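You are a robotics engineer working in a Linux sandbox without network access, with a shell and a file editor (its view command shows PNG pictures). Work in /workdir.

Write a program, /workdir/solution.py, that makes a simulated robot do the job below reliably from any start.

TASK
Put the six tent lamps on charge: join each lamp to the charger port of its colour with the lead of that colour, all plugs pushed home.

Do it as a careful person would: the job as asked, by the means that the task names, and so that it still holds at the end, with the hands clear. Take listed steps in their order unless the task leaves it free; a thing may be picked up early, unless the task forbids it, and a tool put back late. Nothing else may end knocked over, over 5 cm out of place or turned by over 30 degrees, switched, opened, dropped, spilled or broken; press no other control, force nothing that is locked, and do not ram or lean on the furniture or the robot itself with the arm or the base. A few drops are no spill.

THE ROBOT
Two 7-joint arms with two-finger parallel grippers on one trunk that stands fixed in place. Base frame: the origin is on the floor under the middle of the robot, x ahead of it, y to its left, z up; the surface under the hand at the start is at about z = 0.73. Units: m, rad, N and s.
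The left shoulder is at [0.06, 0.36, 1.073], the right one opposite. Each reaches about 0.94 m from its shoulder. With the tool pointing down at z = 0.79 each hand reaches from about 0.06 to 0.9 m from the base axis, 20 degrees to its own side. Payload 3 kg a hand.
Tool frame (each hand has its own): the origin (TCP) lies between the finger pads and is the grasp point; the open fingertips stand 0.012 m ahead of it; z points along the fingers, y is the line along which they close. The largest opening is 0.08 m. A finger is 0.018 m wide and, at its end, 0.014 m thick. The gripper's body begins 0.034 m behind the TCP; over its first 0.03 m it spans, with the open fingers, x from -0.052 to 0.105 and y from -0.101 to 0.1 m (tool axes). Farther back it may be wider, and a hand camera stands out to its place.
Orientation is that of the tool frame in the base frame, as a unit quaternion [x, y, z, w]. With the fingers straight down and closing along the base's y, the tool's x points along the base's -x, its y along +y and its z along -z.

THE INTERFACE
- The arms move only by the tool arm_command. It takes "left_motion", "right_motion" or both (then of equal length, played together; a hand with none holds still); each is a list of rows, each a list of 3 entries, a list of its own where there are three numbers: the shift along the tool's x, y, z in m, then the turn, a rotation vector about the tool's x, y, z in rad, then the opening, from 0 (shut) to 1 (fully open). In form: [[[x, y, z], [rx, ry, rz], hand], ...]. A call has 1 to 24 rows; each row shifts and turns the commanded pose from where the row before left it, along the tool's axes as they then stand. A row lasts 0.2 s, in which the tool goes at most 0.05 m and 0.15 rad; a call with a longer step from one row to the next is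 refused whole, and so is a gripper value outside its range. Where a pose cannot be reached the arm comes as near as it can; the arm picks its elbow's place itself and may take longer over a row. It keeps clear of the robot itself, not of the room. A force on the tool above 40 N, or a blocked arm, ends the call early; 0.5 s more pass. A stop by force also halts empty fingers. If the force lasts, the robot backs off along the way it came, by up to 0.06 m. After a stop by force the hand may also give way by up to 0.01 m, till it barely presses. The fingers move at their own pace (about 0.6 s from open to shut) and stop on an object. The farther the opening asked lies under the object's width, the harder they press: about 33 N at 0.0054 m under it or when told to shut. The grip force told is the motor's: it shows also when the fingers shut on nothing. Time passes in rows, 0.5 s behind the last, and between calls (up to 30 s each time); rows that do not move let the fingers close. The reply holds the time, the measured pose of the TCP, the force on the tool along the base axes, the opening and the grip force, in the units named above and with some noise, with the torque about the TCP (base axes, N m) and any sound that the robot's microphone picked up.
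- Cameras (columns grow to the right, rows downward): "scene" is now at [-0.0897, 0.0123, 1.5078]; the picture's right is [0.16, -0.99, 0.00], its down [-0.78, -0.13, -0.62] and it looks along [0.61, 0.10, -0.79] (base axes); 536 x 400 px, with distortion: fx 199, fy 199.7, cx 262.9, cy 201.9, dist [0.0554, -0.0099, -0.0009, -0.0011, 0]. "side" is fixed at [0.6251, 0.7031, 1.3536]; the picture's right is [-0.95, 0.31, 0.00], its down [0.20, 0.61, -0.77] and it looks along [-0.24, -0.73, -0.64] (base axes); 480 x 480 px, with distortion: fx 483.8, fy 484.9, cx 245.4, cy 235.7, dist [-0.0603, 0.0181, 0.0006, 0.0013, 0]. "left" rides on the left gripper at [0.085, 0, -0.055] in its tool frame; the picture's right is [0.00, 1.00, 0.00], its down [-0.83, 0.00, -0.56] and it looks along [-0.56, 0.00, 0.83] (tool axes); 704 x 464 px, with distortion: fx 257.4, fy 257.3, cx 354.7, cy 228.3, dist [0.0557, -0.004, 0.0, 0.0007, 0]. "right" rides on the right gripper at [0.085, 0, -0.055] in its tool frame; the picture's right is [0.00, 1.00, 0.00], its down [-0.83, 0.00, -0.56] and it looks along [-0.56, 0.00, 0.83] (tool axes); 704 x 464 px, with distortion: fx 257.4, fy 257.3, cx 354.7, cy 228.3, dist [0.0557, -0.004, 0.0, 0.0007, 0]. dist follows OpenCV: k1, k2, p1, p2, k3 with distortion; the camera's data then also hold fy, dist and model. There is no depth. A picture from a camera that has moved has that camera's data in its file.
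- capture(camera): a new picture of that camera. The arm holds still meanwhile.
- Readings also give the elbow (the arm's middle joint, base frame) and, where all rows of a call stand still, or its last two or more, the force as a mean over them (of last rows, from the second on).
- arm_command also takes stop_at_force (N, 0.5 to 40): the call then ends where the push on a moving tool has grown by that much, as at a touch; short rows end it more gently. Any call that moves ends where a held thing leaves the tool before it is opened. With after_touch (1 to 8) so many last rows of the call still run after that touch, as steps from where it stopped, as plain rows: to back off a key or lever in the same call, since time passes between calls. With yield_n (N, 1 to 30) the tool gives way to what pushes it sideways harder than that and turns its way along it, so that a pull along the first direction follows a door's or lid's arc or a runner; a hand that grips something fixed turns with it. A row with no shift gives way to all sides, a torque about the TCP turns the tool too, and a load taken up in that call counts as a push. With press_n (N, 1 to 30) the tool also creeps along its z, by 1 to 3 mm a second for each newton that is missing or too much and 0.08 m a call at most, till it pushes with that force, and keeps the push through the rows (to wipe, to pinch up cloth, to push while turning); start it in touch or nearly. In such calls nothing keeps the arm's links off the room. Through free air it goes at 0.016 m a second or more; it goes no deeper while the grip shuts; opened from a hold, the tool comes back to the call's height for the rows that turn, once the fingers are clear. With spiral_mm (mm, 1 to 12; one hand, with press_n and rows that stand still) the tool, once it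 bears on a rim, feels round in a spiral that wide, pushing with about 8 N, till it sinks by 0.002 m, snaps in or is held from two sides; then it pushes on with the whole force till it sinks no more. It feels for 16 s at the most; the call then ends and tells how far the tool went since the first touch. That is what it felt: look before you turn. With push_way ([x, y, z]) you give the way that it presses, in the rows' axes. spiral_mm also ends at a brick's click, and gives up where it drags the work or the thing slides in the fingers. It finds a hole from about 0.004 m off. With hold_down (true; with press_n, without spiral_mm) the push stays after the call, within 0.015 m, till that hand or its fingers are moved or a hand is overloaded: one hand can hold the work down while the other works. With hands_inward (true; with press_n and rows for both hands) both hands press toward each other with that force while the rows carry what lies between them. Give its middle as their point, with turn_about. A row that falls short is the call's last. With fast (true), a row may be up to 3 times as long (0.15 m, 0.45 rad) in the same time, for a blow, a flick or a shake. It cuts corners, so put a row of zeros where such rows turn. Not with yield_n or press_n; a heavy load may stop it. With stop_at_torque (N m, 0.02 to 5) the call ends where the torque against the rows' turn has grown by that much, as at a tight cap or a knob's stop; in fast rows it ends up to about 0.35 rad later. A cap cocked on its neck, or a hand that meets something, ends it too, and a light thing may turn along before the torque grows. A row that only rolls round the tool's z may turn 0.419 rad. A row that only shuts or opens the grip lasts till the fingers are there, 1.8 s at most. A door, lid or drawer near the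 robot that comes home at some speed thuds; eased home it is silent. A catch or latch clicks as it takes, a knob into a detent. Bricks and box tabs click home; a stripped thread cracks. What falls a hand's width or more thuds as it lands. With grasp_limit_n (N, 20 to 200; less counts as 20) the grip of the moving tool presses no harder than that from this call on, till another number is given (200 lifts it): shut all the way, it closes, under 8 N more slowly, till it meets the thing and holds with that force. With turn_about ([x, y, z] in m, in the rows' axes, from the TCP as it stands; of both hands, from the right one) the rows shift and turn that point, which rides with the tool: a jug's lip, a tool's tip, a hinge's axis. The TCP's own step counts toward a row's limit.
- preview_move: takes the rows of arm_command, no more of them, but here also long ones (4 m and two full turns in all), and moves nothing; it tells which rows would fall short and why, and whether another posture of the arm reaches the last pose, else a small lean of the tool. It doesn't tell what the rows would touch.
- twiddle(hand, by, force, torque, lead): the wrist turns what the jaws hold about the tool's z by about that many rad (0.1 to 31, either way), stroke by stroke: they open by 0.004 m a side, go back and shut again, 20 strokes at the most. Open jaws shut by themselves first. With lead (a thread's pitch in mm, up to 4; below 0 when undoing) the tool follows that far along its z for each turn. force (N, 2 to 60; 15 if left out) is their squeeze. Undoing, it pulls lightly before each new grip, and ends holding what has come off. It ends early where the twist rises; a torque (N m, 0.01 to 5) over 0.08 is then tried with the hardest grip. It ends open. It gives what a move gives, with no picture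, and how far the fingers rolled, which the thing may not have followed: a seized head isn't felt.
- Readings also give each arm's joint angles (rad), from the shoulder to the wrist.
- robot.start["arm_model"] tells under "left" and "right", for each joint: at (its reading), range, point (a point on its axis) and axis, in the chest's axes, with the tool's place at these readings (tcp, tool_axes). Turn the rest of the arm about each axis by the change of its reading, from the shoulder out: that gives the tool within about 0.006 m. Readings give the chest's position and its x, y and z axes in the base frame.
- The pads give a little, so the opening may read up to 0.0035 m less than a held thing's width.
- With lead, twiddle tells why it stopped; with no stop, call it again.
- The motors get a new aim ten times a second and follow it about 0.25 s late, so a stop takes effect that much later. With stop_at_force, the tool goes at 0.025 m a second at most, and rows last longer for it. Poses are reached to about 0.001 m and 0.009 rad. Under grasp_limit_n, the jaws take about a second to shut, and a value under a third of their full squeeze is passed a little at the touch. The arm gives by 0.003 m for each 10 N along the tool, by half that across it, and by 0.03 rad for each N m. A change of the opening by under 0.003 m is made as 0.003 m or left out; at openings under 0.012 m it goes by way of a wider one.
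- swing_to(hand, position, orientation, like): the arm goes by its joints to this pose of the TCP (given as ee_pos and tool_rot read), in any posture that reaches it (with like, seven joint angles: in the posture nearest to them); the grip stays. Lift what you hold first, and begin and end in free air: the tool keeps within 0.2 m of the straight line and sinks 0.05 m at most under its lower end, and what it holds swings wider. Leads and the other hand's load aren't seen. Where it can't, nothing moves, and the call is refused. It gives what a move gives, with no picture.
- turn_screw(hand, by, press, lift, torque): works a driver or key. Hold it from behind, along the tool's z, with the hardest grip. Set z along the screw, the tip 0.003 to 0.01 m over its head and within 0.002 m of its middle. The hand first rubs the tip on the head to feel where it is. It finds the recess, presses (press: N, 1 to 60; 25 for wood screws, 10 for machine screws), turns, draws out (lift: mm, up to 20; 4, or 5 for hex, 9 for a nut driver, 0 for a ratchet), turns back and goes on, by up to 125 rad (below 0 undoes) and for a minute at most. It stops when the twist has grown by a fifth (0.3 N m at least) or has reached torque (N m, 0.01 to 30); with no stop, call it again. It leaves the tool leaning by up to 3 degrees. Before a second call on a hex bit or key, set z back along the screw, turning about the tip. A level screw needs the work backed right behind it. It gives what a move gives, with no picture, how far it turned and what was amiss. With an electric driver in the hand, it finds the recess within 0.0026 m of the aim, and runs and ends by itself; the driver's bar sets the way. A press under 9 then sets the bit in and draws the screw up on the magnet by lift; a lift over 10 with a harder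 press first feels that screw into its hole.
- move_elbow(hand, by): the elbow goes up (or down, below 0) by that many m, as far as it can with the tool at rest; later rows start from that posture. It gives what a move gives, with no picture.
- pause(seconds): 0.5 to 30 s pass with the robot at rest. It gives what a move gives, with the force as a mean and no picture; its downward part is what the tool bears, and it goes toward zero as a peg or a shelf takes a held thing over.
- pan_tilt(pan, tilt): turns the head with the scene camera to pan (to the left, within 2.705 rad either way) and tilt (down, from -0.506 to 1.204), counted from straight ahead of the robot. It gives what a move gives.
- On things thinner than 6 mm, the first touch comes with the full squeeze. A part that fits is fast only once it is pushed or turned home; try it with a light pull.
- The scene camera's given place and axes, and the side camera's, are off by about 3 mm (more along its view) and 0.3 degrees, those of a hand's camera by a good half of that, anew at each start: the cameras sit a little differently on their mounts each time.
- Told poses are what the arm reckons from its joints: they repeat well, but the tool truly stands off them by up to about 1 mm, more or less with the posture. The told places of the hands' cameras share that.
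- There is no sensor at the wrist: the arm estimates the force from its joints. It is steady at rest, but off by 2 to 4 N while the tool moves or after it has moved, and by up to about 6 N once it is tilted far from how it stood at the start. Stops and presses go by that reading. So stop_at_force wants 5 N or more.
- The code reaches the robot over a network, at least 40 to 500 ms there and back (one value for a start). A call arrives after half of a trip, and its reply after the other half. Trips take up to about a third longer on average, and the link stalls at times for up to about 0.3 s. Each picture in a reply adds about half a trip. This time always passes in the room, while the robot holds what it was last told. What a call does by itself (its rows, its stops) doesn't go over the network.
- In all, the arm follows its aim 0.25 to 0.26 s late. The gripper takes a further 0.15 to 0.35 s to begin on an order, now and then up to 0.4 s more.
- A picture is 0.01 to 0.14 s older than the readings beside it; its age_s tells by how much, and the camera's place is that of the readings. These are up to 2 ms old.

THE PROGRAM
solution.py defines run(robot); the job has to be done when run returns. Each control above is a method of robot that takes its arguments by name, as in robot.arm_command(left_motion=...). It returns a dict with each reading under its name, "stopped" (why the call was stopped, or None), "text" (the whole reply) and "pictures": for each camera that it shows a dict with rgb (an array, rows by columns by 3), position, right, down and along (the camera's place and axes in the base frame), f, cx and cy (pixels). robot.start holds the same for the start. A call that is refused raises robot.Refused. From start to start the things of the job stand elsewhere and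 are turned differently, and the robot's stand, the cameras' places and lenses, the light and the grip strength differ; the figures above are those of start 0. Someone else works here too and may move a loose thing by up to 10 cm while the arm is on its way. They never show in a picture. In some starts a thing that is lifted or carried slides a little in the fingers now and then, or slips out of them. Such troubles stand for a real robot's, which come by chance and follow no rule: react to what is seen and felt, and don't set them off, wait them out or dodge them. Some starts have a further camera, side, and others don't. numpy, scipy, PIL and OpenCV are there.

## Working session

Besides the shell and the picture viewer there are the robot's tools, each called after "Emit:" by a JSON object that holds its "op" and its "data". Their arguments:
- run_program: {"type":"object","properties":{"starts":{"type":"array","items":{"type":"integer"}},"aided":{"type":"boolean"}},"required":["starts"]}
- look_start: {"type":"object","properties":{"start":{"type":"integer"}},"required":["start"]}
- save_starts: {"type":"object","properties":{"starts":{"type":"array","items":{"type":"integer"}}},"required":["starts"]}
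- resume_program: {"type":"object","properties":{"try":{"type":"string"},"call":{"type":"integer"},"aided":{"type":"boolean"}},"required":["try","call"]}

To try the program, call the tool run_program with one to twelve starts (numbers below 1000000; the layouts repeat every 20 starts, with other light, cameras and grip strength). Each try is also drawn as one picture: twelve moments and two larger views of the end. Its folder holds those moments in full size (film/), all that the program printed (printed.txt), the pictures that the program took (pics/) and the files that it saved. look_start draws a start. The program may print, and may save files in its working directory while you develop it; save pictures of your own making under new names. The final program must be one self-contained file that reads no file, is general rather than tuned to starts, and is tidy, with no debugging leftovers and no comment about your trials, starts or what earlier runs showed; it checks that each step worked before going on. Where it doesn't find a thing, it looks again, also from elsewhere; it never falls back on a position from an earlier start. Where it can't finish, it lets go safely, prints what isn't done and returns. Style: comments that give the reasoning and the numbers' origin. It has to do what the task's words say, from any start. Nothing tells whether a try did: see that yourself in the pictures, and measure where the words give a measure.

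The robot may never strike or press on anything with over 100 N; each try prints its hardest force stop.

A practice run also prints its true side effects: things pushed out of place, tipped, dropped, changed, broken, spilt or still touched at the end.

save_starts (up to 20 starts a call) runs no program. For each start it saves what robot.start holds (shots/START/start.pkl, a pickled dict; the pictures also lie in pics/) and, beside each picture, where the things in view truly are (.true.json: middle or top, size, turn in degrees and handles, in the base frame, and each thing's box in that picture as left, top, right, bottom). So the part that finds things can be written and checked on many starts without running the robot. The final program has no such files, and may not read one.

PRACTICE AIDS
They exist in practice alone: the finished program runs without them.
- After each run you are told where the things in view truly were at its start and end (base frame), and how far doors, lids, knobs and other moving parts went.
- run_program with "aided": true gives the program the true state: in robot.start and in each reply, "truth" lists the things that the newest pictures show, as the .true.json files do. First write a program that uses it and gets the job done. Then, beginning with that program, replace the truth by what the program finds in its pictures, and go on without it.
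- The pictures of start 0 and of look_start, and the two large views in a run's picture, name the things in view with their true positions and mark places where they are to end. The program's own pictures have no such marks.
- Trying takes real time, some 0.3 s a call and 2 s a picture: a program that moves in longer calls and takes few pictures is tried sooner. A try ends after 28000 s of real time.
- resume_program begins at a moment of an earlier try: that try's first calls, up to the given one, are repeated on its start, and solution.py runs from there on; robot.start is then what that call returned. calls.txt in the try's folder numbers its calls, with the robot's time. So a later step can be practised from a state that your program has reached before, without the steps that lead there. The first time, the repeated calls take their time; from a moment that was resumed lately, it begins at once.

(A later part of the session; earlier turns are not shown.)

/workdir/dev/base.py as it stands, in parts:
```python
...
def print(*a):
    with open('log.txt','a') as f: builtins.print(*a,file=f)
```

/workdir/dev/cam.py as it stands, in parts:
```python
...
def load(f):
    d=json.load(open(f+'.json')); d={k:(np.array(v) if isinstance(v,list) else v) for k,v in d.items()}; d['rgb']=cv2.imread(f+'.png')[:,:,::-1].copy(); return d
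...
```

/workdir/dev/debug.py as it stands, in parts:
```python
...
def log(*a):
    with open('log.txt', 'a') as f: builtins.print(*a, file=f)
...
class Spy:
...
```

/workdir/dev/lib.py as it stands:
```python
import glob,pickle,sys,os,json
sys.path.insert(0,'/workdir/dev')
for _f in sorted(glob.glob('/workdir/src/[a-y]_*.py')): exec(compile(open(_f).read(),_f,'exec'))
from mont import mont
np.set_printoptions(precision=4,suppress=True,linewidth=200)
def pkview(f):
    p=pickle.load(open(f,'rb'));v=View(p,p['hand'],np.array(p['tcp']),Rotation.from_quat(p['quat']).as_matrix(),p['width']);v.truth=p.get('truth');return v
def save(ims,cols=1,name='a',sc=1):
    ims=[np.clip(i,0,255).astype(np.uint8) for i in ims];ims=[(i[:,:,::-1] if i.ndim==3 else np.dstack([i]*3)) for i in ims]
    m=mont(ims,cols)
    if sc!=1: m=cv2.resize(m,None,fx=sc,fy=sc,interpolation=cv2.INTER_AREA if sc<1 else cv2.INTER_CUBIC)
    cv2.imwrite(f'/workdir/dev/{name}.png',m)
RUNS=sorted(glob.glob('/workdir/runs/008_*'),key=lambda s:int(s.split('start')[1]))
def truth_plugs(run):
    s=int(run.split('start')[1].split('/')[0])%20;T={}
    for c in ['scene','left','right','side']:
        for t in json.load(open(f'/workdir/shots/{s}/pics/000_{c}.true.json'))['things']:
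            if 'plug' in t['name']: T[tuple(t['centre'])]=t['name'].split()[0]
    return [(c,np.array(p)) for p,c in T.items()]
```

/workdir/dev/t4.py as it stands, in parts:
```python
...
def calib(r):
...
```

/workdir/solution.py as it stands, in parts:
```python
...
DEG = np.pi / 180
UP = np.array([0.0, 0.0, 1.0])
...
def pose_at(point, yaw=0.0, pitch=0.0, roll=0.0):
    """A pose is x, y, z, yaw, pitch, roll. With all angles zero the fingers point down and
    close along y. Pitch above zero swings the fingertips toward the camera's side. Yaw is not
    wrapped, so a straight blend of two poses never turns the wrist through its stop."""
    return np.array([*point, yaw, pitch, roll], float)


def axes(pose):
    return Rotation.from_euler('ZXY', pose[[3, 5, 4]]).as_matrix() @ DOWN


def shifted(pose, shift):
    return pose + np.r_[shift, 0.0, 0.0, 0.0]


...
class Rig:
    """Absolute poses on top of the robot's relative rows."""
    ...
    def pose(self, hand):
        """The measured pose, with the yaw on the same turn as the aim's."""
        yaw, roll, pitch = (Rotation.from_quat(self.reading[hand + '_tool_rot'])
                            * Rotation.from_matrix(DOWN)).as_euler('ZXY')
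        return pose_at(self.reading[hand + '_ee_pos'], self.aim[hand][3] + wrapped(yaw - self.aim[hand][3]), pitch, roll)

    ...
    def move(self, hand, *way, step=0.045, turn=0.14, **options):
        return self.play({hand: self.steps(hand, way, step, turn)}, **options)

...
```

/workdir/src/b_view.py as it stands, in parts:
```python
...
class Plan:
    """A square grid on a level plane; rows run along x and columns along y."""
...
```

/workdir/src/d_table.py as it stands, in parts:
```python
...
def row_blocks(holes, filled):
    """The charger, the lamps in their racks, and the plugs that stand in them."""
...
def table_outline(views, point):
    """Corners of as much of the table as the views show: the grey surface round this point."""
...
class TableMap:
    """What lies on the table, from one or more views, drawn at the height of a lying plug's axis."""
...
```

View /workdir/runs/010_start0/film.png

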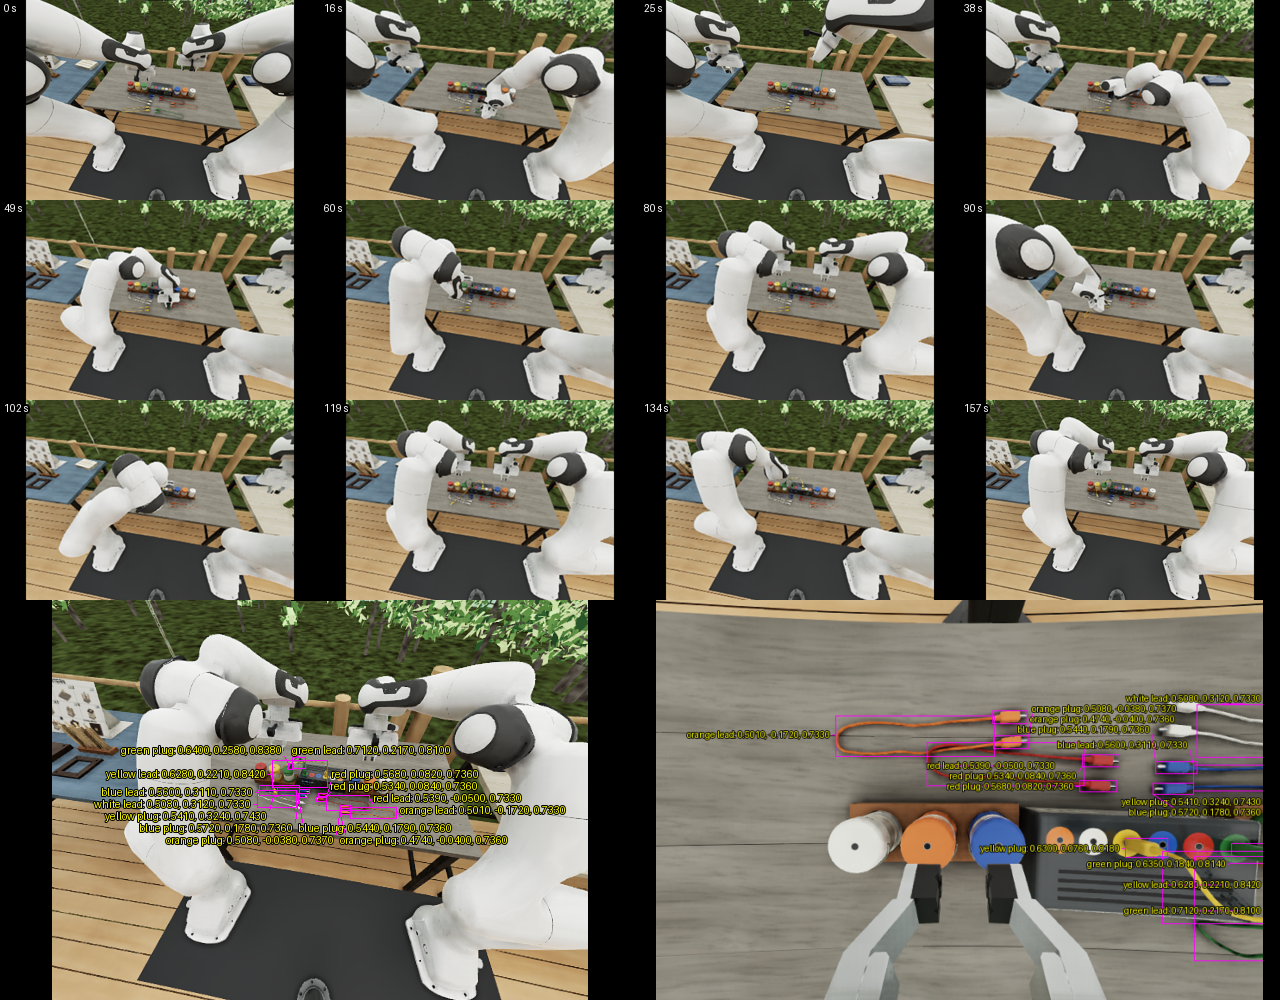

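```bash
cd /workdir/dev && python3 -c "
import pickle,numpy as np
np.set_printoptions(precision=3,suppress=True,linewidth=200)
for s in (0,5):
  S=pickle.load(open(f'/workdir/shots/{s}/start.pkl','rb'))
  for h in ('left','right'):
    m=S['arm_model'][h]
    if s==0:
      for k in m: print(h,k,np.array(m[k]).tolist() if k!='note' else m[k])
  print({k:v for k,v in S.items() if 'chest' in k})
"
python3 - <<'E'
import json,glob,numpy as np
for s in range(20):
    T={}
    for c in ['scene','left','right','side']:
        try:
            for t in json.load(open(f'/workdir/shots/{s}/pics/000_{c}.true.json'))['things']: T[t['name']]=t
        except FileNotFoundError: pass
    if s==0: print(list(T))
    P=[t for n,t in T.items() if 'lead' in n]
    print(s,np.round(np.mean([t['centre'] for t in P],0),2) if P else None,end=' | ')
E
```

```text
left at [0.2166, -0.31974, 0.1124, 2.49984, 0.04311, 0.95993, 0.29897]
left range [[-2.86234, 2.86234], [-1.72788, 1.72788], [-2.86234, 2.86234], [0.10472, 3.03687], [-2.86234, 2.86234], [-0.57596, 3.12414], [-3.64774, 2.07694]]
left point [[0.06, 0.36, 0.0], [0.06, 0.36, 0.0], [-0.037, 0.3813, 0.3], [0.037, 0.3556, 0.3258], [0.3818, 0.2457, 0.1731], [0.3818, 0.2457, 0.1731], [0.4659, 0.2198, 0.0661]]
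left axis [[0.0, 0.0, -1.0], [0.215, 0.9766, 0.0], [0.3069, -0.0676, -0.9493], [0.3176, 0.9476, 0.0352], [-0.7829, 0.2411, 0.5735], [0.2942, 0.9557, 0.0], [0.0, 0.0, 1.0]]
left slides [False, False, False, False, False, False, False]
left tcp [0.4659, 0.2198, -0.0339]
left tool_axes [[-1.0, -0.0002, 0.0], [-0.0002, 1.0, 0.0], [0.0, 0.0, -1.0]]
right at [0.3262, 0.22096, 0.08151, 1.84795, -0.02042, 1.07338, 0.41591]
right range [[-2.86234, 2.86234], [-1.72788, 1.72788], [-2.86234, 2.86234], [0.10472, 3.03687], [-2.86234, 2.86234], [-0.57596, 3.12414], [-3.64774, 2.07694]]
right point [[0.06, -0.36, 0.0], [0.06, -0.36, 0.0], [0.1256, -0.3378, 0.3083], [0.1994, -0.3057, 0.2903], [0.5449, -0.1552, 0.1796], [0.5449, -0.1552, 0.1796], [0.6254, -0.1197, 0.0726]]
right axis [[0.0, 0.0, 1.0], [-0.3205, 0.9472, 0.0], [0.2076, 0.0703, 0.9757], [-0.3946, 0.9187, 0.0178], [0.8041, 0.3547, -0.4771], [-0.4036, 0.9149, -0.0001], [0.0001, 0.0, -1.0]]
right slides [False, False, False, False, False, False, False]
right tcp [0.6254, -0.1197, -0.0274]
right tool_axes [[-1.0, 0.0005, -0.0001], [0.0005, 1.0, 0.0], [0.0001, 0.0, -1.0]]
{'chest position': [-0.0001, 0.0, 1.073], 'chest axes': [[1.0, 0.0, 0.0], [0.0, 1.0, 0.0], [0.0, 0.0, 1.0]]}
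{'chest position': [-0.0, 0.0, 1.073], 'chest axes': [[1.0, -0.0002, 0.0], [0.0002, 1.0, 0.0], [0.0, 0.0, 1.0]]}
['red lead', 'red plug', 'yellow lead', 'yellow plug', 'green lead', 'green plug', 'blue lead', 'blue plug', 'orange lead', 'orange plug', 'white lead']
0 [0.48 0.11 0.73] | 1 [0.42 0.05 0.73] | 2 [0.62 0.04 0.73] | 3 [0.47 0.03 0.73] | 4 [0.47 0.13 0.73] | 5 [ 0.47 -0.04  0.73] | 6 [ 0.58 -0.02  0.73] | 7 [0.58 0.02 0.73] | 8 [ 0.62 -0.    0.73] | 9 [0.52 0.02 0.73] | 10 [0.4  0.06 0.73] | 11 [ 0.53 -0.06  0.73] | 12 [ 0.42 -0.02  0.73] | 13 [0.48 0.11 0.73] | 14 [0.48 0.12 0.73] | 15 [ 0.43 -0.01  0.73] | 16 [ 0.54 -0.06  0.73] | 17 [0.49 0.16 0.73] | 18 [0.48 0.1  0.73] | 19 [0.49 0.09 0.73] | 
```

```bash
cd /workdir && cat > dev/exp3.py <<'E'
def run(robot):
    robot=Spy(robot);rig=Rig(robot);Rig.play=_play;h='left';rig.opening[h]=0.02
    tip=np.array([0.0125,0,0.0255])
    def at(hole,up,yaw=0):
        p=pose_at(hole+up*UP,yaw*DEG,-45*DEG);return shifted(p,-axes(p)@tip)
    def q(): return np.round(rig.reading[h+'_joint angles'],1)
    def el(): return np.round(rig.reading[h+'_elbow'],2)
    rig.move('right',pose_at([0.4,-0.55,1.1],0,20*DEG))
    home=pose_at([0.5,0.25,1.05],0,0);rig.move(h,home);q0=rig.reading[h+'_joint angles'];rot=rig.reading[h+'_tool_rot'];log(q())
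    for drop in (0.08,0.16):
     for x in (0.575,0.66):
      for y in (0.1,0.25,0.36,0.47):
        lamp=np.array([x,y,0.824]);t=_time.time()
        rig.move(h,pose_at([x-0.02,y,1.05],0,0));e0=el()
        r=rig.reading=robot.move_elbow(hand=h,by=-drop);e1=el();q1=q()
        if y==0.1: log([l for l in r['text'].split('\n') if not l.startswith(('time','left_','right_'))])
        ok=[rig.move(h,at(lamp+[0.1,0,0],0.1)),rig.move(h,at(lamp,0.055)),rig.move(h,at(lamp,-0.009))];q2=q();e2=el();err=((rig.pose(h)-at(lamp,-0.009))[:3]*1000).round()
        ok+=[rig.move(h,shifted(rig.aim[h],[-0.06,0,0.02])),rig.move(h,shifted(rig.aim[h],[0,0,0.1]),home)]
        log(drop,x,y,e0,e1,e2,q2,err,''.join('.x'[not o] for o in ok),q(),f'{_time.time()-t:.0f}s')
        rig.reading=robot.swing_to(hand=h,position=home[:3].tolist(),orientation=rot,like=q0);rig.aim[h]=home
E
cat src/[a-y]_*.py dev/debug.py dev/exp3.py > solution.py
```

```text
(no output)
```

Emit:
{"op": "run_program", "data": {"starts": [2]}}

```text
start 2: the program ran to its end; ended at 283 s after 130 calls; force stops 0; side effects: none; picture: runs/012_start2/film.png
truly, at the start (base frame, m): red lead middle [0.708, -0.139, 0.733]; red plug middle [0.681, -0.008, 0.736], turned 123.0 degrees; red plug middle [0.715, -0.005, 0.736], turned 60.0 degrees; yellow lead middle [0.57, 0.23, 0.733]; yellow plug middle [0.55, 0.098, 0.736], turned -124.0 degrees; yellow plug middle [0.584, 0.097, 0.736], turned 91.0 degrees; green lead middle [0.578, -0.18, 0.734]; green plug middle [0.532, -0.053, 0.736], turned 101.0 degrees; green plug middle [0.564, -0.048, 0.736], turned 76.0 degrees; blue lead middle [0.696, 0.242, 0.733]; blue plug middle [0.679, 0.109, 0.736], turned -93.0 degrees; blue plug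 middle [0.713, 0.109, 0.736], turned -80.0 degrees; orange lead middle [0.558, -0.198, 0.733]; orange plug middle [0.622, -0.081, 0.737], turned -119.0 degrees; orange plug middle [0.65, -0.1, 0.736], turned 27.0 degrees; white lead middle [0.586, 0.292, 0.734]
truly, at the end (base frame, m): red lead middle [0.708, -0.139, 0.733]; red plug middle [0.681, -0.008, 0.736], turned 123.0 degrees; red plug middle [0.715, -0.005, 0.736], turned 60.0 degrees; yellow lead middle [0.57, 0.23, 0.733]; yellow plug middle [0.55, 0.098, 0.736], turned -124.0 degrees; yellow plug middle [0.584, 0.097, 0.736], turned 91.0 degrees; green lead middle [0.578, -0.18, 0.734]; green plug middle [0.532, -0.053, 0.736], turned 101.0 degrees; green plug middle [0.564, -0.048, 0.736], turned 76.0 degrees; blue lead middle [0.696, 0.242, 0.733]; blue plug middle [0.679, 0.109, 0.736], turned -93.0 degrees; blue plug middle [0.713, 0.109, 0.736], turned -80.0 degrees; orange lead middle [0.558, -0.198, 0.733]; orange plug middle [0.622, -0.081, 0.737], turned -119.0 degrees; orange plug middle [0.65, -0.1, 0.736], turned 27.0 degrees; white lead middle [0.586, 0.292, 0.734]
```

```bash
cd /workdir && cut -c1-250 runs/012_start2/log.txt
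```

```text
[ 0.2 -0.3  0.1  2.4  0.   1.   0.2]
['chest position: [0.0, 0.0002, 1.0729]', 'chest axes: [[1.0, 0.0, -0.0001], [0.0, 1.0, 0.0], [0.0001, 0.0, 1.0]]', 'head pan, tilt: [0.152, 0.848]']
0.08 0.575 0.1 [0.15 0.32 1.38] [0.26 0.47 1.31] [0.31 0.45 1.26] [-0.6  0.8  1.1  2.3 -2.2  0.9  2.1] [-1. -0.  0.] ..... [-1.4  1.1  1.9  2.3 -1.   1.5  1. ] 18s
0.08 0.575 0.25 [0.11 0.35 1.4 ] [0.09 0.14 1.31] [0.1  0.06 1.2 ] [-1.5 -1.   2.   2.4  2.5  0.4 -1.5] [ 0.  1. -0.] ..... [-1.1 -0.8  1.2  2.4  0.7  1.2 -0.3] 15s
0.08 0.575 0.36 [0.1  0.36 1.4 ] [0.12 0.16 1.32] [0.18 0.12 1.26] [-1.8 -0.8  2.   2.5  2.6  0.6 -1.9] [0. 1. 0.] ..... [-1.  -0.6  1.1  2.4  0.6  1.1 -0.2] 13s
0.08 0.575 0.47 [0.11 0.38 1.4 ] [0.09 0.57 1.32] [0.11 0.65 1.21] [ 1.5 -1.  -2.   2.4 -2.5  0.4  1.5] [-0.  1.  1.] ..... [ 1.2 -0.4 -0.9  2.4 -0.4  1.   0.5] 12s
['chest position: [-0.0001, 0.0001, 1.0729]', 'chest axes: [[1.0, 0.0001, 0.0], [-0.0001, 1.0, 0.0], [0.0, 0.0, 1.0]]', 'head pan, tilt: [0.152, 0.848]']
0.08 0.66 0.1 [0.22 0.3  1.35] [0.3  0.44 1.28] [0.33 0.42 1.25] [-0.5  0.8  0.9  2.1 -2.1  0.8  2. ] [-1.  0.  0.] ..... [-1.6  0.8  2.   2.4 -0.7  1.2  0.8] 8s
0.08 0.66 0.25 [0.19 0.34 1.37] [0.17 0.15 1.3 ] [0.18 0.08 1.2 ] [ 1.4  1.1 -1.1  2.1  2.4  0.4 -1.4] [-0.  1. -0.] ..... [ 2.1  0.7 -2.   2.4  0.6  1.2 -0.3] 11s
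0.08 0.66 0.36 [0.18 0.36 1.38] [0.2  0.17 1.3 ] [0.23 0.12 1.22] [ 1.2  1.  -1.1  2.2  2.4  0.5 -1.7] [0. 1. 1.] ..... [ 2.1  0.8 -2.   2.4  0.7  1.2 -0.3] 13s
0.08 0.66 0.47 [0.19 0.38 1.37] [0.24 0.21 1.3 ] [0.28 0.19 1.25] [ 0.9  0.9 -1.   2.2  2.4  0.6 -1.9] [-0.  1.  1.] ..... [ 2.   0.8 -2.   2.4  0.8  1.3 -0.4] 13s
['chest position: [0.0, 0.0001, 1.0729]', 'chest axes: [[1.0, 0.0, 0.0], [0.0, 1.0, 0.0], [0.0, 0.0, 1.0]]', 'head pan, tilt: [0.152, 0.848]']
0.16 0.575 0.1 [0.15 0.32 1.38] [0.3  0.51 1.24] [0.32 0.5  1.21] [-0.7  1.   1.2  2.4 -2.3  1.1  1.9] [-1.  0. -0.] ..... [-1.3  1.2  1.9  2.3 -1.   1.6  1. ] 13s
0.16 0.575 0.25 [0.11 0.35 1.4 ] [0.1  0.09 1.25] [0.06 0.04 1.12] [-1.3 -1.3  1.9  2.4  2.4  0.6 -1.1] [1. 0. 0.] ..... [-1.1 -0.9  1.2  2.3  0.8  1.3 -0.4] 11s
0.16 0.575 0.36 [0.1  0.36 1.4 ] [0.15 0.62 1.25] [0.13 0.67 1.15] [ 1.6 -1.3 -1.9  2.5 -2.5  0.8  1.4] [0. 1. 1.] ..... [ 1.7 -0.9 -1.2  2.3 -0.9  1.4  0.9] 13s
0.16 0.575 0.47 [0.11 0.38 1.4 ] [0.11 0.64 1.24] [0.05 0.68 1.1 ] [ 1.3 -1.4 -1.9  2.5 -2.4  0.7  1. ] [0. 1. 1.] ..... [ 1.6 -0.9 -1.2  2.3 -0.8  1.3  0.9] 19s
['chest position: [0.0, 0.0001, 1.0729]', 'chest axes: [[1.0, 0.0, 0.0], [0.0, 1.0, 0.0001], [0.0, -0.0001, 1.0]]', 'head pan, tilt: [0.152, 0.848]']
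0.16 0.66 0.1 [0.22 0.3  1.35] [0.34 0.47 1.19] [0.34 0.51 1.14] [-0.7  1.3  1.3  2.1 -2.3  1.1  1.7] [0. 1. 0.] ..... [-1.3  1.3  2.   2.3 -1.1  1.6  1.1] 13s
0.16 0.66 0.25 [0.19 0.34 1.37] [0.28 0.56 1.22] [0.26 0.61 1.14] [-1.1  1.3  1.3  2.3 -2.4  0.9  1.6] [-0.  0. -0.] ..... [-1.4  1.1  1.9  2.3 -1.   1.5  1. ] 15s
0.16 0.66 0.36 [0.18 0.36 1.38] [0.22 0.13 1.23] [0.2  0.07 1.14] [ 1.4  1.3 -1.2  2.3  2.4  0.8 -1.4] [0. 0. 1.] ..... [ 1.9  1.  -1.9  2.3  0.9  1.4 -0.5] 13s
0.16 0.66 0.47 [0.19 0.38 1.37] [0.28 0.16 1.21] [0.26 0.11 1.13] [ 1.1  1.3 -1.3  2.3  2.4  0.9 -1.5] [-0.  1.  1.] ..... [ 1.8  1.2 -1.9  2.3  1.   1.6 -0.5] 13s
```

```bash
cd /workdir/dev && cat > t6.py <<'E'
from t4 import *
ims=[]
for r in RUNS:
    V,holes=calib(r);c=np.mean(list(holes.values()),0)
    out=table_outline([V[k] for k in ('p1l','p1r','p2l','p2r')],c)
    M=TableMap([V['p2l'],V['p2r']],row_blocks(holes,()),out,Plan(c-[.31,.42,0],c+[-.02,.42,0]))
    im=M.rgb.astype(np.uint8).copy();cv2.putText(im,r.split('start')[1],(5,25),0,0.8,(255,0,255),2);ims.append(im)
save(ims,2)
E
python3 t6.py
```

```text
(no output)
```

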